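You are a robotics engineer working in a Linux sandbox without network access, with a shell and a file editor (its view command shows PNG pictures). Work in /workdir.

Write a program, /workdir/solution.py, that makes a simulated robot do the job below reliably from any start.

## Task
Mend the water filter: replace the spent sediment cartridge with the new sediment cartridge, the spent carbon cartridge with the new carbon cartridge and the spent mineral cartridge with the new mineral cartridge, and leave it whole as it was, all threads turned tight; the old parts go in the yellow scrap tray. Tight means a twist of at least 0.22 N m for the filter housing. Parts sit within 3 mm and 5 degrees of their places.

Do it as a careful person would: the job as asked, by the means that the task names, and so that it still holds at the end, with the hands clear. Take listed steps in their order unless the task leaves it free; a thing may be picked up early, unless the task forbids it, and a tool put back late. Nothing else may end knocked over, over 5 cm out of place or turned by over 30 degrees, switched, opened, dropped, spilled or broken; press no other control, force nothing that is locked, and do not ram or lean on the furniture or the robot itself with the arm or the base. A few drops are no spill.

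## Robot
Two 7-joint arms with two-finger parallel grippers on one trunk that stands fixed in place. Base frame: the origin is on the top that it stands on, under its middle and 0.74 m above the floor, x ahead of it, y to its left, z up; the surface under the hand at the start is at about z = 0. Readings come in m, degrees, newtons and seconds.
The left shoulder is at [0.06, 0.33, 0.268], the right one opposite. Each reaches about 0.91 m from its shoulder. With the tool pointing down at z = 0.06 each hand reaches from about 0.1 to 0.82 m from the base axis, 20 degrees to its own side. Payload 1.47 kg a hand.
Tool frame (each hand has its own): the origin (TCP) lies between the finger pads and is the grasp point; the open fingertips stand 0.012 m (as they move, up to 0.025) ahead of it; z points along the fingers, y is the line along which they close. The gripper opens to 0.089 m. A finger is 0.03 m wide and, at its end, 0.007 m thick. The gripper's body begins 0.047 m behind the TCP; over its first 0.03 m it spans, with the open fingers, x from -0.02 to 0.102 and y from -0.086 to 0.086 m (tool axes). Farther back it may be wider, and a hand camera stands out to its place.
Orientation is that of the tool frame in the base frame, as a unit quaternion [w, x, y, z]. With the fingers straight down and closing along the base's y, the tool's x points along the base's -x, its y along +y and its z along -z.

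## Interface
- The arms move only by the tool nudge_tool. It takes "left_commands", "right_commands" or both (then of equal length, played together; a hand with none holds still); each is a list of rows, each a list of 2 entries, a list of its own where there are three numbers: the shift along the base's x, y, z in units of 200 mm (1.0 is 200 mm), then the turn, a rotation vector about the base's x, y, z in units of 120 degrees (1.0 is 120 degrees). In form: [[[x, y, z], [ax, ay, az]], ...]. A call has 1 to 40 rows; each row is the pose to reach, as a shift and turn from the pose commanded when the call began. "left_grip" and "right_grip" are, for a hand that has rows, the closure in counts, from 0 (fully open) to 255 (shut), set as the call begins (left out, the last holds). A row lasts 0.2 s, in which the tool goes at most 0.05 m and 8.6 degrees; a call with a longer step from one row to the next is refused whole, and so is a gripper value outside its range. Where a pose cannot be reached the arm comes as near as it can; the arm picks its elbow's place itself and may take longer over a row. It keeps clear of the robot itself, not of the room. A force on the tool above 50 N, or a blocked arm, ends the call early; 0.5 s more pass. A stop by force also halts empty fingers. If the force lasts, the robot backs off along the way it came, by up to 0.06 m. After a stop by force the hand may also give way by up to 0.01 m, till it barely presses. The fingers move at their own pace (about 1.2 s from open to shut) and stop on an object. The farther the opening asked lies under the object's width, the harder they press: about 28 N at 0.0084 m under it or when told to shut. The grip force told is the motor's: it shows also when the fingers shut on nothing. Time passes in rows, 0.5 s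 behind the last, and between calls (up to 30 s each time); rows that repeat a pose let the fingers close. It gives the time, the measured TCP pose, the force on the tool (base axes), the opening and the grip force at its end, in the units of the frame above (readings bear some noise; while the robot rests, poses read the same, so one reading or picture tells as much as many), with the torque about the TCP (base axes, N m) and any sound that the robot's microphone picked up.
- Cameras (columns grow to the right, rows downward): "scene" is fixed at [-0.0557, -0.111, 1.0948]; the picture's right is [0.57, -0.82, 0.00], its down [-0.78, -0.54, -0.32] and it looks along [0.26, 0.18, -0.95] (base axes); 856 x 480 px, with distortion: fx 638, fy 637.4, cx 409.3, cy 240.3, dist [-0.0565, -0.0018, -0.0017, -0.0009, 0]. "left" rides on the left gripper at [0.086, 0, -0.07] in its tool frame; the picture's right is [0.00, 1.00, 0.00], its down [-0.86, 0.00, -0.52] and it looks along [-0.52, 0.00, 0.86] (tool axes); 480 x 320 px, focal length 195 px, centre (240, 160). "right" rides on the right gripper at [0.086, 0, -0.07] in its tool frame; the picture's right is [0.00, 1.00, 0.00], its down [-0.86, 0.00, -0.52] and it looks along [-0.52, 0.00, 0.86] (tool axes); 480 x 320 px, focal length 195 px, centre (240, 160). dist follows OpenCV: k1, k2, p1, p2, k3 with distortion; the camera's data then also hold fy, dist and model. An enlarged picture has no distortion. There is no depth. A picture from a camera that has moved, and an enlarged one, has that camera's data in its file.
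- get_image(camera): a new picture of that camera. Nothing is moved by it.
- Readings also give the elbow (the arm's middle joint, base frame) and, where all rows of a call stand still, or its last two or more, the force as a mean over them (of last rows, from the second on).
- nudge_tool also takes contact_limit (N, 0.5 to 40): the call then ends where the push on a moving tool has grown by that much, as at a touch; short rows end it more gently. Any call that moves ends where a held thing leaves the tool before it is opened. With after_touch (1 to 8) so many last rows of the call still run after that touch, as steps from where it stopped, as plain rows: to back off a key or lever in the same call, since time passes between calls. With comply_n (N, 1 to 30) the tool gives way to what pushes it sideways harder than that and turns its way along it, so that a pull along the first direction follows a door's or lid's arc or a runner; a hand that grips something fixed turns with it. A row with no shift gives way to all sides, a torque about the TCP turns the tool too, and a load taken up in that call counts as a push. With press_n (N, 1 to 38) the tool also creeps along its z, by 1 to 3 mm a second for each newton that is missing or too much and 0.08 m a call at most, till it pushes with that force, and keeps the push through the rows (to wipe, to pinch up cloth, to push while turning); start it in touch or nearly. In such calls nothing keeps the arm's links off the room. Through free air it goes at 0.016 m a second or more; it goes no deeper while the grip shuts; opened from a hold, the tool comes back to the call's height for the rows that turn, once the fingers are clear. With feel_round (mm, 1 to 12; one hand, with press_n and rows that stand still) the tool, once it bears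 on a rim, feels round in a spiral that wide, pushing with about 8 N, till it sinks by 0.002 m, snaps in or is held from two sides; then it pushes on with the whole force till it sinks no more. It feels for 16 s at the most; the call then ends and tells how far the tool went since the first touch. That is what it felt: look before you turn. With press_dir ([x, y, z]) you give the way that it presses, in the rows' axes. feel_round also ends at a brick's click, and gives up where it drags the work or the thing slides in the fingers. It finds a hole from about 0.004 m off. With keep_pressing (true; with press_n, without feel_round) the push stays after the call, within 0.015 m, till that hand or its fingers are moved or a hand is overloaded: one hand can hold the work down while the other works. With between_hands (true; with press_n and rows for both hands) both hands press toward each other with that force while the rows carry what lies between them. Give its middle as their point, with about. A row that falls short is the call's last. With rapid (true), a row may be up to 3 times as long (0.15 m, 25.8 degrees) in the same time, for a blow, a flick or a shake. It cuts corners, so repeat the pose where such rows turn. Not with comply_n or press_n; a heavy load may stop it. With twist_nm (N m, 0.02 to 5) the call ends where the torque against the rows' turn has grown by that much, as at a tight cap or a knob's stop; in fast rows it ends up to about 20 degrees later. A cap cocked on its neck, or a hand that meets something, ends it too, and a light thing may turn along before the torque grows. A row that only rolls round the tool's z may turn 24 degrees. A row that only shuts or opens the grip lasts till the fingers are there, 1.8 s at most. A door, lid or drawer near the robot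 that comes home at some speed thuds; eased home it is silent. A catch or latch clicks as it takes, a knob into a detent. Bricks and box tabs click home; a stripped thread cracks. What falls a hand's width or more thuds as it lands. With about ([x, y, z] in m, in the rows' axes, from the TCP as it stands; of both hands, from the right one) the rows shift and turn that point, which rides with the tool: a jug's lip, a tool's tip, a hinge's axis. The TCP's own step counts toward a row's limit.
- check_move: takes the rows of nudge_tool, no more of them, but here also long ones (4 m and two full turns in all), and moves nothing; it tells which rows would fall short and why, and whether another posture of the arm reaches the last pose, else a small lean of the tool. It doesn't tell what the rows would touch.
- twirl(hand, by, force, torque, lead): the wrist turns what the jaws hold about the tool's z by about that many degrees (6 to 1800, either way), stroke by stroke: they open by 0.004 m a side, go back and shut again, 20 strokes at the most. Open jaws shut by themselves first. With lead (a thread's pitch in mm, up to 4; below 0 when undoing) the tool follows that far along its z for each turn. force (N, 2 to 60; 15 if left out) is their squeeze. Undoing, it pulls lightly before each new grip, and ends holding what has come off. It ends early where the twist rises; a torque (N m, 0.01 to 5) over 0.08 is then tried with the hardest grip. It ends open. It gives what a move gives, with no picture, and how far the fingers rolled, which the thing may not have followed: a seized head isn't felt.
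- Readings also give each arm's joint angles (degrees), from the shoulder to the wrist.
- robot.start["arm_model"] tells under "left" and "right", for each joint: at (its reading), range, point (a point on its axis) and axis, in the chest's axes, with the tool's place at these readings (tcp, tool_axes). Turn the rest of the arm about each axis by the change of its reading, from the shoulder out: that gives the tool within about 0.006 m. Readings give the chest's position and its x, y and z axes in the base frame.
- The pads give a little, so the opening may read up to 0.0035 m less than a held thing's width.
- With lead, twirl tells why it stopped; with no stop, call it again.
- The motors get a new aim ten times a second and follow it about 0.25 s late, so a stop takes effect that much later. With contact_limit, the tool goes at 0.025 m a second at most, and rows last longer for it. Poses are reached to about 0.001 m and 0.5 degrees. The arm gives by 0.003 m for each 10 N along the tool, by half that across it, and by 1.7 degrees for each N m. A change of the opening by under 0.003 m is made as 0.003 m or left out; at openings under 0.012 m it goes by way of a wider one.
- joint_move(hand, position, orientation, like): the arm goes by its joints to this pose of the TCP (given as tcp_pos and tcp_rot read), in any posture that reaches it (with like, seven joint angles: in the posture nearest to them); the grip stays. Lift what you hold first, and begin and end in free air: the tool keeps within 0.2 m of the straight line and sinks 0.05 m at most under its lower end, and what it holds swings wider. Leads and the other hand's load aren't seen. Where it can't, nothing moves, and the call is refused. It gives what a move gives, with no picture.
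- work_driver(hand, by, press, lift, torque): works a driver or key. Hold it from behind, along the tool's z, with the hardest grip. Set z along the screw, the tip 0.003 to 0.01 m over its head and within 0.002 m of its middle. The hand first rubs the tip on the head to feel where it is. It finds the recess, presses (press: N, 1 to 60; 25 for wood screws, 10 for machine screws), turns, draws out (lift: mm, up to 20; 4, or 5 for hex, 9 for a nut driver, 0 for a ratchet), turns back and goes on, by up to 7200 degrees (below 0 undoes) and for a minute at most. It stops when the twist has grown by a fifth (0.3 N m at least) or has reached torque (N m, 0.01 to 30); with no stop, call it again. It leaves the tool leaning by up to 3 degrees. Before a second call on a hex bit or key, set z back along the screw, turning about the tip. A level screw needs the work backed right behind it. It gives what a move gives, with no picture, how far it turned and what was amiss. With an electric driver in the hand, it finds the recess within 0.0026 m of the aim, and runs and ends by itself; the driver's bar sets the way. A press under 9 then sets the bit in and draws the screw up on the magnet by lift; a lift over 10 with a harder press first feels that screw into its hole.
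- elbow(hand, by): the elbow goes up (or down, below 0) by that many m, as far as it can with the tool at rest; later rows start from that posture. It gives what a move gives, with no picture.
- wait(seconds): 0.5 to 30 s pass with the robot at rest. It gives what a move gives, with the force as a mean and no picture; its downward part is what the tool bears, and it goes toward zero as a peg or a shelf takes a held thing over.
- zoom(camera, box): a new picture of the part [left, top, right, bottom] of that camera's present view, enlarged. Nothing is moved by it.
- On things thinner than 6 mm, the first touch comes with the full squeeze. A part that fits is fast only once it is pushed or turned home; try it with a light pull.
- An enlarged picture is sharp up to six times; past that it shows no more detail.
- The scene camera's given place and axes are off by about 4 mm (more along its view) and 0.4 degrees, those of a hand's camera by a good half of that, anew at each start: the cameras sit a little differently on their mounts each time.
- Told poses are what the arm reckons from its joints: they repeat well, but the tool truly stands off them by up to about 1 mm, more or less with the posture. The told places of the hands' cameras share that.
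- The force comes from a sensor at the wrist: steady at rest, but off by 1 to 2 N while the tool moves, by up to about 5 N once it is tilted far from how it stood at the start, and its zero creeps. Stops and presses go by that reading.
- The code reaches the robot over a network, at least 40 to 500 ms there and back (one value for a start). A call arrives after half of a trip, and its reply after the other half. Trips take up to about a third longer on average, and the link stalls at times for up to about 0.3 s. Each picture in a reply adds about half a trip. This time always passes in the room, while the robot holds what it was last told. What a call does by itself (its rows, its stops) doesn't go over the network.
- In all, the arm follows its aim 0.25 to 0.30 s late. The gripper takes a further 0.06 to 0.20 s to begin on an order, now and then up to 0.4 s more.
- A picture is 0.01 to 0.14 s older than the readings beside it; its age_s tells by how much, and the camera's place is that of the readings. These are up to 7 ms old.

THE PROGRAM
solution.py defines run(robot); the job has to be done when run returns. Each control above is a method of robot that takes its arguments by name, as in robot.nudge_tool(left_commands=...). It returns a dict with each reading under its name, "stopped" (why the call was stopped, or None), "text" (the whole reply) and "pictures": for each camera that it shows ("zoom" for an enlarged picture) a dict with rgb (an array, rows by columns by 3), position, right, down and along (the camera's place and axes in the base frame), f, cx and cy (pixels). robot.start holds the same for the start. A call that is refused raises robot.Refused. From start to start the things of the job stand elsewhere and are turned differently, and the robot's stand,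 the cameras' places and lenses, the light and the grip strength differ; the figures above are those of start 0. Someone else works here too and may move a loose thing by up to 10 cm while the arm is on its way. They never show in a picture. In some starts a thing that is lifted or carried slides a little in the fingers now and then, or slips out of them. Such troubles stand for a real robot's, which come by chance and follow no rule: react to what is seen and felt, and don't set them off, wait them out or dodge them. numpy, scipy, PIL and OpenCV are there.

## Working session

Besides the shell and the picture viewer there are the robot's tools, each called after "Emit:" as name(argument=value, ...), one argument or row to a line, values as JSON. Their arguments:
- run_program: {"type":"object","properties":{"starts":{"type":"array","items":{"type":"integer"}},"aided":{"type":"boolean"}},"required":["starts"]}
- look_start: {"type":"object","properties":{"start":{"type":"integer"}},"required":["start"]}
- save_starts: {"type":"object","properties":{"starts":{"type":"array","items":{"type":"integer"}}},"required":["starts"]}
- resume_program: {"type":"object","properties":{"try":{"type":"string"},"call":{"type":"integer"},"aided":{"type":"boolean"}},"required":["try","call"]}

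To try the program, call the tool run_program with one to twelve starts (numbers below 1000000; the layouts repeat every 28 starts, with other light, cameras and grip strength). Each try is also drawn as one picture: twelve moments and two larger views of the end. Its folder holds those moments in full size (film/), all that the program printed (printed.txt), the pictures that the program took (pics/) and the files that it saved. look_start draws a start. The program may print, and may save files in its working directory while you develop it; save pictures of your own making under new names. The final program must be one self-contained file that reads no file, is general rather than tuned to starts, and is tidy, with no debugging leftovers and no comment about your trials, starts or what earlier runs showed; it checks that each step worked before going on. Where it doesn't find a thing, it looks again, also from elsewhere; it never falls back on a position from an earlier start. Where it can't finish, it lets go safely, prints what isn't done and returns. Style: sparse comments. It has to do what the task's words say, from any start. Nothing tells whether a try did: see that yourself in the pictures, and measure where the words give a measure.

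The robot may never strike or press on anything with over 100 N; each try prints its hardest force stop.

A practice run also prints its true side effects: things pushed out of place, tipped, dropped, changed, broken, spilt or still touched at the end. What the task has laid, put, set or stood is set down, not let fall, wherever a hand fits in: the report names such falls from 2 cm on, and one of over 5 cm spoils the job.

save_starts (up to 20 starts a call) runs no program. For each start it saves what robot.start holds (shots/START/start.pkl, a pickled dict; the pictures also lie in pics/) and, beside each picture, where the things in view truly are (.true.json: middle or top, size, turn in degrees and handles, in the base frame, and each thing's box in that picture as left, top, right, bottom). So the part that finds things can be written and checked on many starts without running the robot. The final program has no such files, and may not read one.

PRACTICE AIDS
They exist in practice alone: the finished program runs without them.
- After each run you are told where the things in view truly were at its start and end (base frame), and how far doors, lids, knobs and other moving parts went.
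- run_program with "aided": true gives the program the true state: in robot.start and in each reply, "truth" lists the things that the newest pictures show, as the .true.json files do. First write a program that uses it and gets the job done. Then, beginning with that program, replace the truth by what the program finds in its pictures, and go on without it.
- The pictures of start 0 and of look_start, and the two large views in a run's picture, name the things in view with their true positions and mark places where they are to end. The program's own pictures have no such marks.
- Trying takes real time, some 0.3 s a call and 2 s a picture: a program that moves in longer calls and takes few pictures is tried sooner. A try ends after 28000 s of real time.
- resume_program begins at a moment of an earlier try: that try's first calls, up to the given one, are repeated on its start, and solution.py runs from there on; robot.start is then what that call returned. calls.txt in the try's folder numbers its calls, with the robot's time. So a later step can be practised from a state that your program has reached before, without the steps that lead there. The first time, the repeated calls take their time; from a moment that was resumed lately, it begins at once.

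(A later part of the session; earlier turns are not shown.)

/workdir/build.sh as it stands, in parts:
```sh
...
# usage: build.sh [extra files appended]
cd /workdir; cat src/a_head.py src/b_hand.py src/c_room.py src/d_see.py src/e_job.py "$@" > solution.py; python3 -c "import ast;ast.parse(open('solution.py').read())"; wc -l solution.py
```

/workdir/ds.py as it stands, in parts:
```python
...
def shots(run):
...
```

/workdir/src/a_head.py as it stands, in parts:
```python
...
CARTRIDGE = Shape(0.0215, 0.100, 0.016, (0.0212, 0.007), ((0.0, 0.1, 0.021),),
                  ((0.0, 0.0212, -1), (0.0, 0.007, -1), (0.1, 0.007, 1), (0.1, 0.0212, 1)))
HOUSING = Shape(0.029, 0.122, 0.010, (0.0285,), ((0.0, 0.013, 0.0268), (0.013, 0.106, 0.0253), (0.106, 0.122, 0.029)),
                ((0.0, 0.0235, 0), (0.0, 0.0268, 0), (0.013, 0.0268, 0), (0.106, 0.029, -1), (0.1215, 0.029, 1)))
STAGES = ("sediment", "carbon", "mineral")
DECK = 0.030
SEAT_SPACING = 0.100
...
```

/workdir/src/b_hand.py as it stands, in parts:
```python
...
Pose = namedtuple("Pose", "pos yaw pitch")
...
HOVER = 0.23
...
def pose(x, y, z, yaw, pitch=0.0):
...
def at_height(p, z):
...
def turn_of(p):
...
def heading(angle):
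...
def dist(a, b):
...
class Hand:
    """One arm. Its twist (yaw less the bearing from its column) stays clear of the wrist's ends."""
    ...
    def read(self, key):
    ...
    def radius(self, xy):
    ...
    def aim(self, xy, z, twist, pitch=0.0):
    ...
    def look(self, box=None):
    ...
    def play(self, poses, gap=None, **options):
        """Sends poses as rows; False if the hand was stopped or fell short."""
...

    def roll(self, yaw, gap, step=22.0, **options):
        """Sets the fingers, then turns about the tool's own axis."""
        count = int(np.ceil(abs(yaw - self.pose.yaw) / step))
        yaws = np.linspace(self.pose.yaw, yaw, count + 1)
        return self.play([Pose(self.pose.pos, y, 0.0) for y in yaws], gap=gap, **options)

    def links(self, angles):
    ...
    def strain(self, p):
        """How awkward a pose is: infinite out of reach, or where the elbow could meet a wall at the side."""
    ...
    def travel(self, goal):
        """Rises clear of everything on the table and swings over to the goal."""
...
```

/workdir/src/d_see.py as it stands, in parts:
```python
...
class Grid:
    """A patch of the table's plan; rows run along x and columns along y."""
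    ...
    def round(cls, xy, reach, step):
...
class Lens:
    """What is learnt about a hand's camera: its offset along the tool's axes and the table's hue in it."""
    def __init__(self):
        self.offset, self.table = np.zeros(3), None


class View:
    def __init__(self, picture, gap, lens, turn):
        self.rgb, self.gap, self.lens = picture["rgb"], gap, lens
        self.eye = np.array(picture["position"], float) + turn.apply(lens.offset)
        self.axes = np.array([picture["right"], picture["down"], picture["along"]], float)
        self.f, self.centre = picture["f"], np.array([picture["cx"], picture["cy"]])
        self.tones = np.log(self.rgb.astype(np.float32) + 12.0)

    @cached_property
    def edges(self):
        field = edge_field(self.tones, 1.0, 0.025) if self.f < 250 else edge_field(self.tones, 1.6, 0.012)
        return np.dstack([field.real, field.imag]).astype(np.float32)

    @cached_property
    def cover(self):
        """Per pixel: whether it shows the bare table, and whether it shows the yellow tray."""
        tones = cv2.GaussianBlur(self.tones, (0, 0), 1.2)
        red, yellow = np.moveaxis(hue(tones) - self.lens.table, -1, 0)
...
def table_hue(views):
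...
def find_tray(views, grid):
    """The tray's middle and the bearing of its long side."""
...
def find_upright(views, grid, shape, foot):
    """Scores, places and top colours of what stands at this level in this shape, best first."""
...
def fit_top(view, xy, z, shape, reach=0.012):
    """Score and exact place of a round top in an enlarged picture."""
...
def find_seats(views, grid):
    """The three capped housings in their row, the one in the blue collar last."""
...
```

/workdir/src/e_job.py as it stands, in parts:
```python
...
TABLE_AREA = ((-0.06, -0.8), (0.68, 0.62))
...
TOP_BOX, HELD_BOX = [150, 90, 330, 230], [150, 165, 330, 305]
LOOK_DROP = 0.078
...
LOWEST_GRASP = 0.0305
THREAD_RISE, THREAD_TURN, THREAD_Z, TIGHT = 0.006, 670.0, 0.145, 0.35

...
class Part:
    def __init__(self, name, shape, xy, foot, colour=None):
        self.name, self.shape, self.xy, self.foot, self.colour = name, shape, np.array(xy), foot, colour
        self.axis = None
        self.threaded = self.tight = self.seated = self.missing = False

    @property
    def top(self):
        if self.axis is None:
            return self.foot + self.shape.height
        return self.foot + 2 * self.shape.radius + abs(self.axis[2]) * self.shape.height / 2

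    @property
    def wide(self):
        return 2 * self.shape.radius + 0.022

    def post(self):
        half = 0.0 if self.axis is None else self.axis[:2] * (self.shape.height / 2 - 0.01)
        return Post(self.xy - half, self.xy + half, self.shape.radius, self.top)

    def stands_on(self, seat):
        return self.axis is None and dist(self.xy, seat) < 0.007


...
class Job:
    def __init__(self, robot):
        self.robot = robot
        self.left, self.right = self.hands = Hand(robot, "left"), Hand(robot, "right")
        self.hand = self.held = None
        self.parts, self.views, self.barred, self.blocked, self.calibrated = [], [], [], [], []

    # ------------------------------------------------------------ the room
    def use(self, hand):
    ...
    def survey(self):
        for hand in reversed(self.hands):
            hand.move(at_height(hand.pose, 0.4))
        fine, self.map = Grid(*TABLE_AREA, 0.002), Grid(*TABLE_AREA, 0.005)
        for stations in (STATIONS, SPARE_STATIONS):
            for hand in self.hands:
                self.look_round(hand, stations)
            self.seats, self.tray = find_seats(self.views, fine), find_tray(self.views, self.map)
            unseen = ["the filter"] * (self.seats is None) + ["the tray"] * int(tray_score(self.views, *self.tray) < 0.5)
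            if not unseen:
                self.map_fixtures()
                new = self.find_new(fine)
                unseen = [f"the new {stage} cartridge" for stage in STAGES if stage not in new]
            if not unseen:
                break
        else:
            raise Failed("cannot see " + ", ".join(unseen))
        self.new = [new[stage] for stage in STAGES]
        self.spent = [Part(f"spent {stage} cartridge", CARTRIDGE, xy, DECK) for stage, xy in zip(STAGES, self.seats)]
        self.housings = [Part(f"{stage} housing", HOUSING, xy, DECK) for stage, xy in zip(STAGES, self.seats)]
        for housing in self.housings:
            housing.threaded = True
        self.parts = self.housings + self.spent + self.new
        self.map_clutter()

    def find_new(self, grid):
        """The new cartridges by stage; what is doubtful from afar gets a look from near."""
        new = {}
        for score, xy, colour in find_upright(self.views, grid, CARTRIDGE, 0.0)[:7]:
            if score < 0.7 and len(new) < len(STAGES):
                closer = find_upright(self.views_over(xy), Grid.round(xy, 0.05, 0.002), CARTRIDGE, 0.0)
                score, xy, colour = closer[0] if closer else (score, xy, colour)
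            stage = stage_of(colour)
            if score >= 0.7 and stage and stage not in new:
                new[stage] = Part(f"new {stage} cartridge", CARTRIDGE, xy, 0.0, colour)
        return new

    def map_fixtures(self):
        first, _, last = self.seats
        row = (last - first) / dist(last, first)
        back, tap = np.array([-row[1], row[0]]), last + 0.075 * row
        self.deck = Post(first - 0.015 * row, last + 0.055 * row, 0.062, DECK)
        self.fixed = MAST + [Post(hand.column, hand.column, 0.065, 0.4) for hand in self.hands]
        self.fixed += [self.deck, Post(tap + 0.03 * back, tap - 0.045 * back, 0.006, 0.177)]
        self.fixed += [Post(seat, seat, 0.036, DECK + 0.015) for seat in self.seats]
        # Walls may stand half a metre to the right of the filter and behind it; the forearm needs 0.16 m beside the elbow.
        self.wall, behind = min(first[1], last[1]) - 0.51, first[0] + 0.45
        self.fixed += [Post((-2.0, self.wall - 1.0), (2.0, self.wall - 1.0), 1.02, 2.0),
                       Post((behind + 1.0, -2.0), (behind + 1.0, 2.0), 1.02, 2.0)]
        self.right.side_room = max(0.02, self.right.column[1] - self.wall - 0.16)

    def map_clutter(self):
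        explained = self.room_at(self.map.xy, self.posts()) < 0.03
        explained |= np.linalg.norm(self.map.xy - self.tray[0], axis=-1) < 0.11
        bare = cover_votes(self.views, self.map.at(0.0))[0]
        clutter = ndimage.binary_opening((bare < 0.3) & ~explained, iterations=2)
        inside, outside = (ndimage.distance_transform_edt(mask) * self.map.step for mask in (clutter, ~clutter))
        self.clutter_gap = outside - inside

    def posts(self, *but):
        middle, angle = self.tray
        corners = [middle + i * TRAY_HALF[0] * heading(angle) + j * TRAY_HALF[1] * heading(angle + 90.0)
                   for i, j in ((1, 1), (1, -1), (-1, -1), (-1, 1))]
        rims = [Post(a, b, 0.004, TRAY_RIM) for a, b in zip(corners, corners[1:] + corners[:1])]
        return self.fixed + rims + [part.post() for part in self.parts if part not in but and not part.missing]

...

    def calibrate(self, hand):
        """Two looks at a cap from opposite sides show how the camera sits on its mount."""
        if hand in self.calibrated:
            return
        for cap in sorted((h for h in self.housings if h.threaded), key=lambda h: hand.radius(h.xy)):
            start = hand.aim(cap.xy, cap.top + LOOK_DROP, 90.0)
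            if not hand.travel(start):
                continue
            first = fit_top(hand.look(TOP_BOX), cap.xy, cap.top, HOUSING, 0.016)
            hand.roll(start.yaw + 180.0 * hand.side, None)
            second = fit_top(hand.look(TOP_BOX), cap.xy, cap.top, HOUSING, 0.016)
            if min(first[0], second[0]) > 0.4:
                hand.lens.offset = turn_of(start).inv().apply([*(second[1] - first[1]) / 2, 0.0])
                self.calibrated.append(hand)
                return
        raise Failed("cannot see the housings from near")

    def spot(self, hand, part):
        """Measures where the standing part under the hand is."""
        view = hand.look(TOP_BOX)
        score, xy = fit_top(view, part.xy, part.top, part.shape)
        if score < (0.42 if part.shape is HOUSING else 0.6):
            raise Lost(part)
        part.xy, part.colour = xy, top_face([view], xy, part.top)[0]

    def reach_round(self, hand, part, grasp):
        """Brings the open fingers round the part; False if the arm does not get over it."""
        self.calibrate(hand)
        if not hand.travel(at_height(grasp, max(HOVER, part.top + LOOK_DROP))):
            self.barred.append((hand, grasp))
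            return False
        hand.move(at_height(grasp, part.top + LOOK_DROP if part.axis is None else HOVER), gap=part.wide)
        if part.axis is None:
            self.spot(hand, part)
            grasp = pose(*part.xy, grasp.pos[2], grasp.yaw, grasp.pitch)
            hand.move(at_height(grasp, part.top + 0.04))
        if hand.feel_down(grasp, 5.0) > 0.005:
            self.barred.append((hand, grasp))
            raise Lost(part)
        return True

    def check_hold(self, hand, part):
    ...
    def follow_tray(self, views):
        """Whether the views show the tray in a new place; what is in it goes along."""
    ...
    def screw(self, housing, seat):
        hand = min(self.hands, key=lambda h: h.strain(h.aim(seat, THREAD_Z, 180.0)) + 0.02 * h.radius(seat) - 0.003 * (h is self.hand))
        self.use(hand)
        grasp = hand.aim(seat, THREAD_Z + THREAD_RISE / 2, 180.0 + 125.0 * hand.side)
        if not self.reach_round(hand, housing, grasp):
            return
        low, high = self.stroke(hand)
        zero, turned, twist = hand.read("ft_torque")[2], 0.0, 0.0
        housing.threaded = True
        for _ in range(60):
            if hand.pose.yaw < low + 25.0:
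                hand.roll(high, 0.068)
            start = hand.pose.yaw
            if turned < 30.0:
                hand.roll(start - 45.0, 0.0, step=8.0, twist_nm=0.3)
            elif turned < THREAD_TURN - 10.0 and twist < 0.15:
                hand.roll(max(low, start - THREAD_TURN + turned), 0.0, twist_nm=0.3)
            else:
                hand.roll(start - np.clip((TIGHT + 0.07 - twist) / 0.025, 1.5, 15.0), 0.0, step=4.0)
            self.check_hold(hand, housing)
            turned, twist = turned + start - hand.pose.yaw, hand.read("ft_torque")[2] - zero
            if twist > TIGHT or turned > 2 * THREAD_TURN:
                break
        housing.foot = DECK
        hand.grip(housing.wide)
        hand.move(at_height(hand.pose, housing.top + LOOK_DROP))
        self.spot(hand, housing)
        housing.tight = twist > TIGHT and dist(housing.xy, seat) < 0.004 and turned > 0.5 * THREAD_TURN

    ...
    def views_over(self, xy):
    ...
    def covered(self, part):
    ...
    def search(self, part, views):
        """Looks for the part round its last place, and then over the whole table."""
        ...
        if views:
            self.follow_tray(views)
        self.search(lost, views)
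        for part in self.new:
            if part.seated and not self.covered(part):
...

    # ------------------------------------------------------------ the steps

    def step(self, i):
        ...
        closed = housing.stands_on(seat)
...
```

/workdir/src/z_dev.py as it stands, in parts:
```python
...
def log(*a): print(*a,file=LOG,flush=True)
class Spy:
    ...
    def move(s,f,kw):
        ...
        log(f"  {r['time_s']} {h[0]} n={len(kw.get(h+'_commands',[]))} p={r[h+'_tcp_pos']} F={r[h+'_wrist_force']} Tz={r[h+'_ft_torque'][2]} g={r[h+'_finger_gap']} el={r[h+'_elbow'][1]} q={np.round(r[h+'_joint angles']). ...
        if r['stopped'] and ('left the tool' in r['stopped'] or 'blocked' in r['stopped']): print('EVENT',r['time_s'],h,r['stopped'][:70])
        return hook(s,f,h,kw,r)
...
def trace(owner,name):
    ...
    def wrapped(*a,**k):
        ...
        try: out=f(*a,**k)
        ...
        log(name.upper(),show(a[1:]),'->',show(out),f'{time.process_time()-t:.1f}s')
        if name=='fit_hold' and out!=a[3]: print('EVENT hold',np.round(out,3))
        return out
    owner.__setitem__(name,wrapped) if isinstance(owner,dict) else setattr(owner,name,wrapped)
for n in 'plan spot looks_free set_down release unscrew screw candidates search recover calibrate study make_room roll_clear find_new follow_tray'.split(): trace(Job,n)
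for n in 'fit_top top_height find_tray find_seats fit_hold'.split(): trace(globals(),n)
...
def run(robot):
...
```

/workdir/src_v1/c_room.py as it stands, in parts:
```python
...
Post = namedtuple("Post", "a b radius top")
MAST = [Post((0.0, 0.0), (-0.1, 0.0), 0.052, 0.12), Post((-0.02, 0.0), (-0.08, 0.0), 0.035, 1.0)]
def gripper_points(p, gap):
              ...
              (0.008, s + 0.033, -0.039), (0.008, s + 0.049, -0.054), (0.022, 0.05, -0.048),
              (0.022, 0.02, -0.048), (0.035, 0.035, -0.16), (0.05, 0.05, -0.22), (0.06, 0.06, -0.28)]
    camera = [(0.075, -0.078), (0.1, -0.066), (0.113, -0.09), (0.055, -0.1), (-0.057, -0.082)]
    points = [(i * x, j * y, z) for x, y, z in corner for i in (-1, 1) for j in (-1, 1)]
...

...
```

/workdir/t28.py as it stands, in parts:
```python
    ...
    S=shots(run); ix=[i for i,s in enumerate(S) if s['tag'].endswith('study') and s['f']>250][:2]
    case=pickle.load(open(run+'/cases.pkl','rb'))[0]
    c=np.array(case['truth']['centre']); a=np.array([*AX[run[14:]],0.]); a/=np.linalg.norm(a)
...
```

```bash
cd /workdir && cat > t35.py <<'E'
from t9 import *
from multiprocessing import Pool
fine=Grid(*TABLE_AREA,0.002)
def one(run):
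    S=shots(run); o={}
    for s in S: o[s['hand']]=s['offset']
    S=[s for s in S if s['tag'].startswith('survey')][:8]; out=run[5:]
    rng=np.random.default_rng(1); ref=None
    for size in (0,0.007,0.007,0.009):
        lens={'left':Lens(),'right':Lens()}
        for k,l in lens.items(): l.offset=o[k]+size*np.append(heading(rng.uniform(0,360)),0)
        V=[View(s,s['gap'],lens[s['hand']],turn_of(Pose(*s['pose']))) for s in S]
        for l in lens.values(): l.table=table_hue([v for v in V if v.lens is l])
        H=find_upright(V,fine,HOUSING,DECK); seats=find_seats(V,fine)
        if ref is None: ref=seats; F=find_upright(V,fine,CARTRIDGE,0.0); out+=' C '+' '.join(f'{f[0]:.2f}' for f in F[:4])
        out+=' | '+' '.join(f'{f[0]:.2f}' for f in H[:4])+(' NONE' if seats is None else f' e{1000*max(dist(a,b) for a,b in zip(ref,seats)):.0f}')
    return out
if __name__=='__main__':
    with Pool(6) as p:
        for o in p.map(one,sorted(glob.glob('runs/02[01]_*'))): print(o)
E
nproc; python3 t35.py
```

```text
2
020_start100 C 1.12 0.95 0.25 -0.05 | 0.81 0.69 0.62 0.23 e0 | 0.39 0.38 0.35 0.29 NONE | 0.79 0.63 0.61 0.42 e6 | 0.72 0.58 0.56 0.34 e8
020_start101 C 0.97 0.96 0.50 0.21 | 0.85 0.84 0.65 0.10 e0 | 0.48 0.45 0.39 0.36 NONE | 0.69 0.62 0.52 0.13 e6 | 0.80 0.50 0.49 0.06 e7
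020_start102 C 1.60 1.43 1.28 0.12 | 1.00 0.94 0.91 0.14 e0 | 0.70 0.59 0.56 0.21 e6 | 0.64 0.60 0.53 0.21 NONE | 0.65 0.45 0.44 0.39 NONE
020_start103 C 1.46 1.44 1.40 0.18 | 0.99 0.97 0.92 0.14 e0 | 0.68 0.61 0.61 0.05 e6 | 0.71 0.58 0.58 0.17 e8 | 0.59 0.53 0.50 0.29 NONE
020_start104 C 1.45 1.43 1.29 0.26 | 1.05 0.93 0.90 0.11 e0 | 0.65 0.60 0.58 0.10 e6 | 0.69 0.62 0.60 0.20 e8 | 0.59 0.55 0.44 0.18 e8
020_start105 C 1.51 1.47 1.27 0.10 | 1.06 1.05 0.98 0.21 e0 | 0.66 0.64 0.59 0.10 e8 | 0.75 0.63 0.60 0.20 e6 | 0.62 0.58 0.37 0.23 NONE
020_start106 C 1.38 1.25 0.73 0.02 | 0.95 0.88 0.84 0.29 e0 | 0.71 0.67 0.59 0.27 e7 | 0.65 0.57 0.48 0.22 e9 | 0.61 0.59 0.43 0.23 e8
020_start107 C 1.20 1.13 0.84 0.21 | 0.99 0.94 0.93 0.07 e0 | 0.72 0.59 0.49 0.11 e6 | 0.78 0.65 0.52 0.18 e8 | 0.69 0.62 0.39 0.31 NONE
020_start108 C 1.51 1.39 1.25 0.09 | 0.93 0.89 0.84 0.06 e0 | 0.61 0.61 0.49 0.18 e7 | 0.62 0.58 0.49 0.02 NONE | 0.57 0.53 0.48 0.39 e8
020_start109 C 1.31 1.16 1.04 0.26 | 0.95 0.94 0.84 0.29 e0 | 0.71 0.66 0.61 0.28 e8 | 0.73 0.66 0.59 0.56 NONE | 0.68 0.57 0.54 0.38 NONE
020_start110 C 1.50 1.35 1.33 0.19 | 1.00 0.97 0.91 0.06 e0 | 0.62 0.62 0.52 0.30 e7 | 0.63 0.56 0.42 0.07 NONE | 0.65 0.61 0.43 0.07 NONE
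020_start111 C 1.42 1.39 1.14 0.28 | 0.97 0.92 0.91 0.36 e0 | 0.63 0.56 0.40 0.35 e13 | 0.67 0.64 0.62 0.44 e6 | 0.64 0.61 0.46 0.42 e10
021_start100 C 1.10 0.95 0.31 0.25 | 0.80 0.67 0.63 0.23 e0 | 0.43 0.39 0.36 0.30 NONE | 0.80 0.65 0.57 0.42 e6 | 0.71 0.56 0.56 0.32 e10
021_start108 C 1.49 1.41 1.23 0.06 | 0.93 0.90 0.83 0.09 e0 | 0.61 0.60 0.49 0.11 e6 | 0.64 0.54 0.52 0.06 NONE | 0.53 0.52 0.49 0.42 e8
021_start111 C 1.43 1.37 1.16 0.27 | 0.96 0.93 0.90 0.37 e0 | 0.64 0.59 0.53 0.34 e8 | 0.68 0.62 0.61 0.42 e8 | 0.66 0.49 0.46 0.41 e10
021_start112 C 1.44 1.42 1.35 0.20 | 1.02 0.88 0.82 0.22 e0 | 0.61 0.60 0.56 0.13 e7 | 0.69 0.54 0.51 0.22 e8 | 0.56 0.49 0.40 0.24 NONE
021_start113 C 1.55 1.55 1.43 0.02 | 1.00 0.86 0.84 0.29 e0 | 0.82 0.64 0.47 0.31 e7 | 0.67 0.50 0.47 0.26 e9 | 0.40 0.37 0.37 0.30 NONE
021_start114 C 1.55 1.53 1.21 0.30 | 0.89 0.89 0.78 0.47 e0 | 0.67 0.62 0.60 0.45 e6 | 0.68 0.52 0.50 0.28 NONE | 0.60 0.49 0.34 0.25 NONE
021_start115 C 1.51 1.22 1.11 0.24 | 0.98 0.87 0.77 0.28 e0 | 0.69 0.69 0.61 0.30 e4 | 0.67 0.55 0.54 0.39 NONE | 0.58 0.57 0.55 0.50 e10
021_start116 C 1.47 1.36 1.18 0.05 | 1.07 0.93 0.93 0.10 e0 | 0.65 0.64 0.58 0.14 e7 | 0.74 0.62 0.55 0.16 e9 | 0.78 0.64 0.54 0.22 e8
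021_start117 C 1.41 1.23 1.06 0.16 | 0.99 0.98 0.92 0.20 e0 | 0.61 0.55 0.53 0.22 e6 | 0.67 0.64 0.52 0.17 NONE | 0.57 0.55 0.37 0.17 NONE
021_start118 C 1.46 1.42 1.32 0.58 | 0.97 0.82 0.57 0.28 e0 | 0.54 0.37 0.34 0.03 NONE | 0.65 0.43 0.30 0.18 NONE | 0.61 0.42 0.25 0.09 NONE
021_start119 C 1.48 1.24 1.17 0.23 | 0.97 0.97 0.78 0.31 e0 | 0.71 0.71 0.56 0.20 e6 | 0.62 0.59 0.56 0.35 NONE | 0.50 0.41 0.36 0.34 NONE
021_start120 C 1.38 1.31 1.24 0.23 | 1.07 0.93 0.91 0.20 e0 | 0.72 0.64 0.59 0.22 e6 | 0.73 0.70 0.61 0.24 e8 | 0.64 0.57 0.44 0.23 e8
```

```bash
cd /workdir && grep -c "SPOT.*raised" runs/02[01]_*/log.txt | grep -v ":0"; grep -c "FOLLOW_TRAY.*True" runs/021_*/log.txt | tr '\n' ' '; python3 - <<'E'
import re,glob,numpy as np
for r in sorted(glob.glob('runs/021_*')):
    L=open(r+'/log.txt').read().split('\n'); out=[]
    for i,l in enumerate(L):
        if l.startswith('SCREW'):
            rows=[]
            for m in L[i-16:i]:
                g=re.search(r'F=\[(.*?)\] Tz=(\S+) g=(\S+).*q=\[(.*?)\]',m)
                if g and float(g[3])<0.06: rows.append((np.hypot(*eval(g[1])[:2]),float(g[2]),int(g[4].split()[-1])))
            k=[j for j,x in enumerate(rows) if x[1]>0.15]
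            out.append(f'F{rows[-1][0]:.0f} T'+','.join(f'{rows[j][1]:.2f}' for j in k))
    print(r[9:],' | '.join(out))
E
```

```text
runs/020_start111/log.txt:1
runs/021_start100/log.txt:0 runs/021_start108/log.txt:0 runs/021_start111/log.txt:1 runs/021_start112/log.txt:0 runs/021_start113/log.txt:0 runs/021_start114/log.txt:1 runs/021_start115/log.txt:1 runs/021_start116/log.txt:0 runs/021_start117/log.txt:0 runs/021_start118/log.txt:0 runs/021_start119/log.txt:1 runs/021_start120/log.txt:0 start100 
start108 F3 T0.16,0.30,0.35 | F3 T0.18,0.30,0.37 | F3 T0.31,0.37,0.41
start111 F10 T0.28,0.39 | F7 T0.38 | F6 T0.19,0.32,0.42
start112 F3 T0.32,0.38 | F3 T0.30,0.37 | F7 T0.17,0.28,0.40
start113 F5 T0.20,0.35,0.39 | F3 T0.19,0.33,0.39 | F6 T0.17,0.32,0.38
start114 F4 T0.17,0.32,0.39 | F7 T0.17,0.32,0.38 | F5 T0.29,0.38
start115 F6 T0.17,0.32,0.39 | F8 T0.17,0.30,0.39 | F6 T0.16,0.32,0.38
start116 F6 T0.18,0.29,0.38 | F5 T0.31,0.39 | F1 T0.33,0.36
start117 F6 T0.30,0.38 | F6 T0.32,0.38 | F3 T0.34,0.38
start118 F3 T0.16,0.29,0.42 | F3 T0.17,0.33,0.40 | F4 T0.19,0.32,0.39
start119 F5 T0.16,0.31,0.38 | F4 T0.16,0.30,0.37 | F8 T0.17,0.31,0.39
start120 F3 T0.38 | F3 T0.38 | F3 T0.18,0.32,0.41
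```

```bash
cd /workdir && python3 - <<'E'
def sub(path,old,new,n=1):
    s=open(path).read(); assert s.count(old)==n,(path,old,s.count(old)); open(path,'w').write(s.replace(old,new))
D,E,B='src/d_see.py','src/e_job.py','src/b_hand.py'
sub(D,'''        self.offset, self.table = np.zeros(3), None
''','''        self.offset, self.table, self.calibrated = np.zeros(3), None, False
''')
sub(D,'''        self.eye = np.array(picture["position"], float) + turn.apply(lens.offset)
''','''        self.place, self.turn = np.array(picture["position"], float), turn.as_matrix()
''')
sub(D,'''    @cached_property
    def edges(self):''','''    @property
    def eye(self):
        return self.place + self.turn @ self.lens.offset

    @cached_property
    def edges(self):''')
sub(E,'''        self.parts, self.views, self.barred, self.blocked, self.calibrated = [], [], [], [], []
''','''        self.parts, self.views, self.barred, self.blocked = [], [], [], []
''')
sub(E,'''            self.seats, self.tray = find_seats(self.views, fine), find_tray(self.views, self.map)
''','''            caps = find_upright(self.views, fine, HOUSING, DECK)[:4]
            calibrated = all([hand.lens.calibrated or self.calibrate(hand, caps) for hand in reversed(self.hands)])
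            self.seats, self.tray = find_seats(self.views, fine) if calibrated else None, find_tray(self.views, self.map)
''')
s=open(E).read()
a=s.index('    def calibrate(self, hand):'); b=s.index('    def spot(self, hand, part):')
s=s[:a]+s[b:]
s=s.replace('''    def find_new(self, grid):''','''    def calibrate(self, hand, caps):
        """Two looks at a cap from opposite sides show how the camera sits on its mount."""
        self.use(hand)
        top = DECK + HOUSING.height
        for score, xy, _ in sorted(caps, key=lambda cap: hand.radius(cap[1]) - cap[0]):
            start = hand.aim(xy, top + LOOK_DROP, 90.0)
            if score < 0.25 or hand.strain(start) == np.inf or not hand.travel(start):
                continue
            first = fit_top(hand.look(TOP_BOX), xy, top, HOUSING, 0.022)
            hand.roll(start.yaw + 180.0 * hand.side, None)
            second = fit_top(hand.look(TOP_BOX), xy, top, HOUSING, 0.022)
            if min(first[0], second[0]) > 0.4:
                hand.lens.offset = turn_of(start).inv().apply([*(second[1] - first[1]) / 2, 0.0])
                hand.lens.calibrated = True
                return True
        return False

    def find_new(self, grid):''')
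s=s.replace('''        self.calibrate(hand)
''','')
open(E,'w').write(s)
sub(B,'''    def roll(self, yaw, gap, step=22.0, **options):
        """Sets the fingers, then turns about the tool's own axis."""
        count = int(np.ceil(abs(yaw - self.pose.yaw) / step))
        yaws = np.linspace(self.pose.yaw, yaw, count + 1)
        return self.play([Pose(self.pose.pos, y, 0.0) for y in yaws], gap=gap, **options)
''','''    def roll(self, yaw, gap, step=22.0, shift=0.0, **options):
        """Sets the fingers, then turns about the tool's own axis."""
        count = int(np.ceil(abs(yaw - self.pose.yaw) / step))
        yaws = np.linspace(self.pose.yaw, yaw, count + 1)
        return self.play([Pose(self.pose.pos + shift, y, 0.0) for y in yaws], gap=gap, **options)
''')
s=open(E).read()
a=s.index('        zero, turned, twist = hand.read("ft_torque")[2], 0.0, 0.0'); b=s.index('        housing.foot = DECK\n')
s=s[:a]+'''        force, torque = hand.read("wrist_force"), hand.read("ft_torque")[2]
        turned, twist, limit = 0.0, 0.0, 2 * THREAD_TURN
        housing.threaded = True
        for _ in range(60):
            if hand.pose.yaw < low + 25.0:
                hand.roll(high, 0.068)
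            start = hand.pose.yaw
            if turned < 30.0:
                hand.roll(start - 45.0, 0.0, step=8.0, twist_nm=0.3)
            elif turned < THREAD_TURN - 10.0 and twist < 0.15:
                hand.roll(max(low, start - THREAD_TURN + turned), 0.0, twist_nm=0.3)
            else:
                # The filter stands loose on the table, so the hand gives way to side forces while it tightens.
                give = np.clip(0.00015 * (hand.read("wrist_force") - force) * [1.0, 1.0, 0.0], -0.0015, 0.0015)
                hand.roll(start - np.clip((TIGHT + 0.07 - twist) / 0.025, 1.5, 15.0), 0.0, step=4.0, shift=give)
            self.check_hold(hand, housing)
            turned, twist = turned + start - hand.pose.yaw, hand.read("ft_torque")[2] - torque
            if twist > 0.15:
                limit = min(limit, turned + (6.0 if twist > SNUG else 25.0))
            if twist > TIGHT or turned > limit:
                break
'''+s[b:]
s=s.replace('housing.tight = twist > TIGHT and dist(housing.xy, seat) < 0.004 and turned > 0.5 * THREAD_TURN','housing.tight = twist > SNUG and dist(housing.xy, seat) < 0.006 and turned > 0.5 * THREAD_TURN')
s=s.replace('THREAD_RISE, THREAD_TURN, THREAD_Z, TIGHT = 0.006, 670.0, 0.145, 0.35','THREAD_RISE, THREAD_TURN, THREAD_Z = 0.006, 670.0, 0.145\nSNUG, TIGHT = 0.27, 0.34')
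open(E,'w').write(s)
E
grep -n "def recover" -A20 src/e_job.py | head -5; sed -n 150,200p runs/021_start117/log.txt | cut -c1-210
```

```text
622:    def recover(self, lost):
623-        """Clears the hand, finds the part again and checks that a cartridge on its open seat still stands."""
624-        hand = self.hand
625-        hand.play([hand.pose], gap=lost.wide)
626-        hand.move(at_height(hand.pose, max(HOVER, hand.pose.pos[2])), step=0.02)
STUDY ((0.0215,0.1000,0.0160,(0.0212,0.0070)),[ 0.1677 -0.062 ],0.0056,[-0.9116 -0.3426  0.227 ]) -> ([ 0.1712 -0.0599],0.0000,[-0.9367 -0.3501  0.    ]) 0.3s
SEARCH (<new sediment cartridge [ 0.1712 -0.0599] 0.000 [-0.94 -0.35  0.  ]>,(View,View,View)) -> None 14.5s
RECOVER (<new sediment cartridge [ 0.1712 -0.0599] 0.000 [-0.94 -0.35  0.  ]>) -> None 14.8s
PLAN (<new sediment cartridge [ 0.1712 -0.0599] 0.000 [-0.94 -0.35  0.  ]>,()) -> None 0.0s
  237.2 r n=0 p=[0.2918, -0.4679, 0.5805] F=[0.1, 0.3, -0.1] Tz=-0.01 g=0.0889 el=-0.312 q=[-29 -18  -1  72   0 126   0]   
PLAN (<new sediment cartridge [ 0.1712 -0.0599] 0.000 [-0.94 -0.35  0.  ]>,((table,[0.44 0.24],0.0000,0.0100),(table,[0.5  0.24],0.0000,0.0120),(table,[0.38 0.22],0.0000,0.0135),(table,[0.22 0.22],0.0000,0.0138
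CALIBRATE (left) -> None 0.0s
  242.1 l n=0 p=[0.1712, -0.0603, 0.2301] F=[-0.1, 0.0, 0.0] Tz=0.0 g=0.0889 el=0.3151 q=[ 84  -7   3 126 -25  71 -62]   
  244.0 l n=3 p=[0.1712, -0.0599, 0.2297] F=[0.3, -0.1, 0.1] Tz=0.0 g=0.0648 el=0.3151 q=[ 84  -7   3 126 -25  71 -62] {'left_grip': 69}  
  252.9 l n=8 p=[0.1713, -0.0598, 0.0305] F=[0.1, -0.1, 0.0] Tz=0.0 g=0.0648 el=0.2049 q=[ 81  15   2 136 -38  42 -44] {'contact_limit': 5.0}  
FEEL_DOWN (([ 0.1712 -0.0599  0.0305],20.4909,-25.0000),5.0000) -> 0.0000 0.0s
  255.1 l n=1 p=[0.1712, -0.0597, 0.0307] F=[0.0, 0.0, 0.2] Tz=-0.01 g=0.0427 el=0.2061 q=[ 81  15   3 136 -38  42 -44] {'left_grip': 255}  
  258.1 l n=11 p=[0.1711, -0.0595, 0.2306] F=[0.8, 0.2, -0.7] Tz=0.0 g=0.0427 el=0.3159 q=[ 79  -8   7 126 -24  71 -63]   
  261.9 l n=0 p=[0.4915, 0.2401, 0.2502] F=[0.0, 0.0, -0.7] Tz=-0.01 g=0.0427 el=0.3258 q=[ 37  -9   0 163  53 -47 -22]   
  shot 29 step/carry
FIT_HOLD (([0.491  0.2395 0.25  ],183.4399,65.0000),(0.0215,0.1000,0.0160,(0.0212,0.0070)),(65.0000,0.0500,0.0090)) -> (65.0000,0.0500,0.0090) 0.5s
LOOKS_FREE (View,(table,[0.5  0.24],0.0000,0.0120)) -> True 0.0s
  264.4 l n=3 p=[0.4903, 0.2395, 0.2198] F=[0.2, 0.2, -0.5] Tz=-0.03 g=0.0427 el=0.306 q=[ 36  -2  -1 165  45 -52 -13]   
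  272.5 l n=8 p=[0.492, 0.2393, 0.0499] F=[0.1, 0.0, 0.1] Tz=-0.01 g=0.0427 el=0.2059 q=[ 31  46  -3 155  28 -82  13] {'contact_limit': 4.0} stopped in row 8 (left hand): the force on the tool changed by as muc
  273.8 l n=3 p=[0.4912, 0.2395, 0.05] F=[0.0, 0.2, 0.1] Tz=-0.02 g=0.0427 el=0.205 q=[ 31  46  -3 155  28 -82  13] {'contact_limit': 4.0} stopped in row 2 (left hand): the force on the tool changed by as much 
FEEL_DOWN (([0.491  0.2395 0.032 ],183.4399,65.0000),4.0000) -> 0.0180 0.0s
SET_DOWN (left,<new sediment cartridge [ 0.1712 -0.0599] 0.000 [-0.94 -0.35  0.  ]>,([0.491  0.2395 0.05  ],183.4399,65.0000),(table,[0.5  0.24],0.0000,0.0120)) -> True 0.0s
  275.2 l n=1 p=[0.4911, 0.2395, 0.05] F=[0.1, 0.1, -0.1] Tz=-0.02 g=0.0648 el=0.206 q=[ 31  46  -3 155  28 -82  12] {'left_grip': 69}  
  277.3 l n=6 p=[0.4907, 0.2389, 0.1774] F=[0.1, 0.1, 0.0] Tz=-0.02 g=0.0648 el=0.2751 q=[ 34  10  -2 165  37 -60  -3]   
RELEASE (left,<new sediment cartridge [0.5  0.24] 0.000 None>,(table,[0.5  0.24],0.0000,0.0120),False) raised Lost(<<run_path>.Part object at 0x7f2efd5e74d0>)
  278.4 l n=1 p=[0.4909, 0.2393, 0.1774] F=[0.1, -0.1, 0.0] Tz=0.0 g=0.0648 el=0.2751 q=[ 34  10  -2 165  37 -61  -3] {'left_grip': 69}  
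  280.2 l n=5 p=[0.491, 0.2393, 0.23] F=[0.2, 0.1, 0.0] Tz=-0.02 g=0.0648 el=0.313 q=[ 36  -5   0 165  48 -50 -17]   
  286.6 l n=0 p=[0.5002, 0.2403, 0.3304] F=[-0.3, -0.2, -0.3] Tz=0.0 g=0.0648 el=0.3281 q=[  17   -6   -5  107    0   79 -100]   
  288.5 l n=1 p=[0.5002, 0.24, 0.3302] F=[0.1, -0.2, 0.0] Tz=-0.01 g=0.0889 el=0.3281 q=[  17   -6   -5  107    0   79 -100] {'left_grip': 0}  
  shot 30 recover/views_over
  291.2 l n=6 p=[0.5003, 0.2401, 0.3301] F=[0.5, -0.2, 0.2] Tz=0.0 g=0.0889 el=0.326 q=[ 12  -6   0 107   0  79   0] {'left_grip': 0}  
  shot 31 recover/views_over
  293.8 l n=6 p=[0.5002, 0.24, 0.3297] F=[0.1, -0.1, 0.2] Tz=-0.01 g=0.0889 el=0.3229 q=[  7  -6   4 106   0  79 100] {'left_grip': 0}  
  shot 32 recover/views_over
FIND_TRAY (Grid) -> ([ 0.3773 -0.3792],75.4420) 0.1s
FOLLOW_TRAY ((View,View,View)) -> False 0.1s
CANDIDATES ((View,View,View),[0.5  0.24],<new sediment cartridge [0.5  0.24] 0.000 None>) -> ((1.5366,[0.502 0.24 ],0.0000,None)) 0.2s
SEARCH (<new sediment cartridge [0.502 0.24 ] 0.000 None>,(View,View,View)) -> None 0.2s
RECOVER (<new sediment cartridge [0.502 0.24 ] 0.000 None>) -> None 0.4s
PLAN (<new sediment cartridge [0.502 0.24 ] 0.000 None>,((seat,[0.3196 0.0809],0.0300,0.0000))) -> (left,([0.502 0.24  0.084],168.4908,0.0000),(0.0000,0.0840,0.0000)) 0.2s
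CALIBRATE (left) -> None 0.0s
  299.1 l n=0 p=[0.5021, 0.2402, 0.2299] F=[-0.1, 0.1, 0.3] Tz=0.0 g=0.0889 el=0.3231 q=[ 10  -3   1 120   0  63   0]   
  300.8 l n=4 p=[0.5021, 0.2403, 0.1783] F=[0.2, -0.2, 0.3] Tz=-0.01 g=0.0648 el=0.3202 q=[ 10   0   1 126   0  55   0] {'left_grip': 69}  
  shot 33 carry/reach_round/spot
FIT_TOP ([0.502 0.24 ],0.1000,(0.0215,0.1000,0.0160,(0.0212,0.0070))) -> (0.9022,[0.5014 0.2403]) 0.0s
SPOT (left,<new sediment cartridge [0.5014 0.2403] 0.000 None>) -> None 0.0s
  302.9 l n=4 p=[0.5014, 0.2407, 0.14] F=[0.3, -0.2, 0.1] Tz=-0.01 g=0.0648 el=0.3169 q=[ 10   3   1 129   0  48   0]   
  306.0 l n=4 p=[0.5015, 0.2404, 0.0839] F=[0.2, -0.3, 0.2] Tz=-0.01 g=0.0648 el=0.3109 q=[ 10   9   1 132   0  39   0] {'contact_limit': 5.0}  
FEEL_DOWN (([0.5014 0.2403 0.084 ],168.4908,0.0000),5.0000) -> 0.0000 0.0s
  307.7 l n=1 p=[0.5014, 0.2404, 0.0837] F=[0.1, -0.3, 0.5] Tz=0.0 g=0.0413 el=0.3109 q=[ 10   9   1 132   0  39   0] {'left_grip': 255}  
  shot 34 step/carry
```

```bash
cd /workdir && python3 - <<'E'
def sub(path,old,new,n=1):
    s=open(path).read(); assert s.count(old)==n,(path,old,s.count(old)); open(path,'w').write(s.replace(old,new))
D,E,B,C='src/d_see.py','src/e_job.py','src/b_hand.py','src/c_room.py'
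sub(C,'''              (0.022, 0.02, -0.048), (0.035, 0.035, -0.16), (0.05, 0.05, -0.22), (0.06, 0.06, -0.28)]
''','''              (0.022, 0.02, -0.048)]
    corner += [(x, y, z) for x, z in ((0.035, -0.12), (0.035, -0.16), (0.05, -0.22), (0.06, -0.28)) for y in (x / 3, x)]
''')
s=open(E).read()
a=s.index('    def map_fixtures(self):'); b=s.index('    def map_clutter(self):')
s=s[:a]+'''    def map_walls(self):
        """Walls may stand half a metre to the right of the filter and behind it; the forearm needs room beside the elbow."""
        self.wall, behind = min(y for _, y in self.seats) - 0.51, self.seats[0][0] + 0.45
        self.fixed = MAST + [Post(hand.column, hand.column, 0.065, 0.4) for hand in self.hands]
        self.fixed += [Post((-2.0, self.wall - 1.0), (2.0, self.wall - 1.0), 1.02, 2.0),
                       Post((behind + 1.0, -2.0), (behind + 1.0, 2.0), 1.02, 2.0)]
        self.right.side_room = max(0.02, self.right.column[1] - self.wall - 0.16)

    def map_filter(self):
        first, _, last = self.seats
        row = (last - first) / dist(last, first)
        back, tap = np.array([-row[1], row[0]]), last + 0.075 * row
        self.deck = Post(first - 0.015 * row, last + 0.055 * row, 0.062, DECK)
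        self.filter = [self.deck, Post(tap + 0.03 * back, tap - 0.045 * back, 0.006, 0.177)]
        self.filter += [Post(seat, seat, 0.036, DECK + 0.015) for seat in self.seats]

'''+s[b:]
s=s.replace('''                self.map_fixtures()
''','''                self.map_walls()
''')
s=s.replace('''        self.map_clutter()

''','''        self.map_filter()
        self.map_clutter()

''')
s=s.replace('return self.fixed + rims + [part','return self.fixed + self.filter + rims + [part')
a=s.index('    def recover(self, lost):'); b=s.index('    # ------------------------------------------------------------ the steps')
s=s[:a]+'''    def follow_filter(self, views):
        """Where the views show the filter in a new place, the seats and what stands on them go along."""
        capped = [i for i, housing in enumerate(self.housings) if housing.threaded]
        found = find_upright(views, Grid.round(self.seats[1], 0.26, 0.002), HOUSING, DECK)[:len(capped)]
        caps = sorted((xy for score, xy, _ in found if score > 0.6), key=lambda xy: xy @ (self.seats[2] - self.seats[0]))
        if len(caps) < max(2, len(capped)):
            return
        step, first = np.polyfit(capped, caps, 1)
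        seats = [first + i * step for i in range(len(STAGES))]
        if abs(np.linalg.norm(step) - SEAT_SPACING) < 0.005 and max(map(dist, seats, self.seats)) > 0.007:
            for part, xy in [(p, new) for p in self.parts for old, new in zip(self.seats, seats) if p.stands_on(old)]:
                part.xy = xy
            self.seats = seats
            self.map_filter()

    def recover(self, lost):
        """Clears the hand, checks the filter and a cartridge on its open seat, and finds the part again."""
        hand = self.hand
        hand.play([hand.pose], gap=lost.wide)
        hand.move(at_height(hand.pose, max(HOVER, hand.pose.pos[2])), step=0.02)
        views = self.views_over(self.seats[1])
        self.follow_filter(views)
        for part in self.new:
            if views and part.seated and not self.covered(part):
                found = find_upright(views, Grid.round(part.xy, 0.05, 0.002), CARTRIDGE, DECK)
                part.seated = any(score > 0.6 and dist(xy, part.xy) < 0.007 for score, xy, _ in found)
        if not lost.threaded:
            lost.missing, lost.seated, self.blocked = True, False, []
            views = self.views_over(lost.xy)
            if views:
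                self.follow_tray(views)
            self.search(lost, views)

'''+s[b:]
open(E,'w').write(s)
E
cat > src/z_drop.py <<'E'

# ---- practice: let things fall on purpose, and spoil remembered places
RNG=None; STATE={'n':0,'armed':False,'drops':0}
P_DROP,P_MOVE,P_BASE,T_MAX,SEED=0.6,0.1,0.05,1100,0
_swing=Hand.swing; _carry=Job.carry
def swing(self,goal):
    job=self.robot.job
    if job.held is not None and STATE['armed'] and self is job.hand:
        STATE['armed']=False; part=job.held
        f=np.clip(RNG.uniform(-0.1,1.2),0,1); a=self.pose
        mid=Pose(a.pos+(goal.pos-a.pos)*f,a.yaw+(goal.yaw-a.yaw)*f,a.pitch)
        if _swing(self,mid):
            d=(goal.pos-a.pos); d=d/np.linalg.norm(d)*RNG.choice([0,0.005,0.012,0.025])
            rows=[Pose(mid.pos+d*k,mid.yaw,mid.pitch) for k in (1,2,3,4)]
            self.play(rows,gap=self.gap+0.007); self.play([self.pose],gap=0.0)
            self.reply=dict(self.reply,stopped='the held thing left the tool'); STATE['drops']+=1
            log('DROPPED',part.name,mid.pos.round(3)); return False
    return _swing(self,goal)
def carry(self,part,goals,near):
    global RNG
    if RNG is None: RNG=np.random.default_rng(int(1e4*abs(self.robot.start['right_tcp_pos'][0]))+SEED)
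    if self.robot.t>T_MAX: P=0
    else: P=1
    STATE['armed']=part.axis is None and RNG.random()<P*P_DROP and STATE.get('last') is not part
    if STATE['armed']: STATE['last']=part
    if part.axis is None and part.foot==0 and RNG.random()<P*P_MOVE:
        part.xy=part.xy+RNG.uniform(0.02,0.1)*heading(RNG.uniform(0,360)); log('SPOILT',part.name)
    elif part.threaded and RNG.random()<P*P_BASE:
        d=RNG.uniform(0.02,0.06)*heading(RNG.uniform(0,360)); log('SPOILT base',d); print('base',end='; ')
        for p in [p for p in self.parts if any(p.stands_on(s) for s in self.seats)]: p.xy=p.xy+d
        self.seats=[s+d for s in self.seats]; self.map_filter()
    return _carry(self,part,goals,near)
_search=Job.search; _cand=Job.candidates; CASES=[]
def true_of(self,part,n):
    T=[t for s in self.robot.shots[-n:] for t in s['truth'] if 'centre' in t and (t['name']==part.name or 'housing' in t['name'] and 'housing' in part.name)]
    T=[t for t in T if not any(o is not part and o.shape is part.shape and dist(t['centre'][:2],o.xy)<0.01 and t['tilt']<3 for o in self.parts)]
    return T[-1] if T else None
def cand(self,views,near,part):
    F=_cand(self,views,near,part); t=true_of(self,part,len(views)); n=len(self.robot.shots)
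    CASES.append(dict(shots=list(range(n-len(views),n)),part=self.parts.index(part),parts=[dict(vars(p),shape=p.shape is HOUSING) for p in self.parts],seats=list(self.seats),tray=tuple(self.tray),truth=t,low=near,high=near))
    pickle.dump(CASES,open('cases.pkl','wb')); return F
def search(self,part,views):
    n=len(self.robot.shots)-len(views)
    try: _search(self,part,views)
    finally:
        t=true_of(self,part,len(self.robot.shots)-n)
        ok=bool(t and not part.missing and dist(part.xy,t['centre'][:2])<0.008 and (part.axis is None)==(abs(t['tilt']-90)>70))
        log('TRUTH',t)
        if not ok or part.axis is not None: print(round(self.robot.t),part.name[:9],t and round(t['tilt']),'ok' if ok else f"BAD {t and t['centre']} {part.missing}",end='; ')
Hand.swing=swing; Job.carry=carry; Job.candidates=cand; Job.search=search
E
sed -i "s/ calibrate study/ calibrate follow_filter study/; s/ find_new follow_tray/ follow_tray/" src/z_dev.py
python3 - <<'E'
s=open('/workdir/src/z_dev.py').read()
s=s.replace("if r['stopped'] and ('left the tool' in r['stopped'] or 'blocked' in r['stopped']): print('EVENT',r['time_s'],h,r['stopped'][:70])","if r['stopped'] and ('left the tool' in r['stopped'] or 'blocked' in r['stopped']): print('EVENT',r['time_s'],h,'slip' if 'left the tool' in r['stopped'] else 'blocked',end='; ')")
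s=s.replace("print('EVENT hold',np.round(out,3))","print('EVENT hold',np.round(out,3).tolist(),end='; ')")
open('/workdir/src/z_dev.py','w').write(s)
E
./build.sh src/z_dev.py src/z_drop.py; sed -i 's/self.map_fixtures/self.map_filter/' t32.py; grep -n "map_fixtures\|self.calibrated" src/[a-e]*.py
```

```text
1423 solution.py
src/d_see.py:47:        self.offset, self.table, self.calibrated = np.zeros(3), None, False
```

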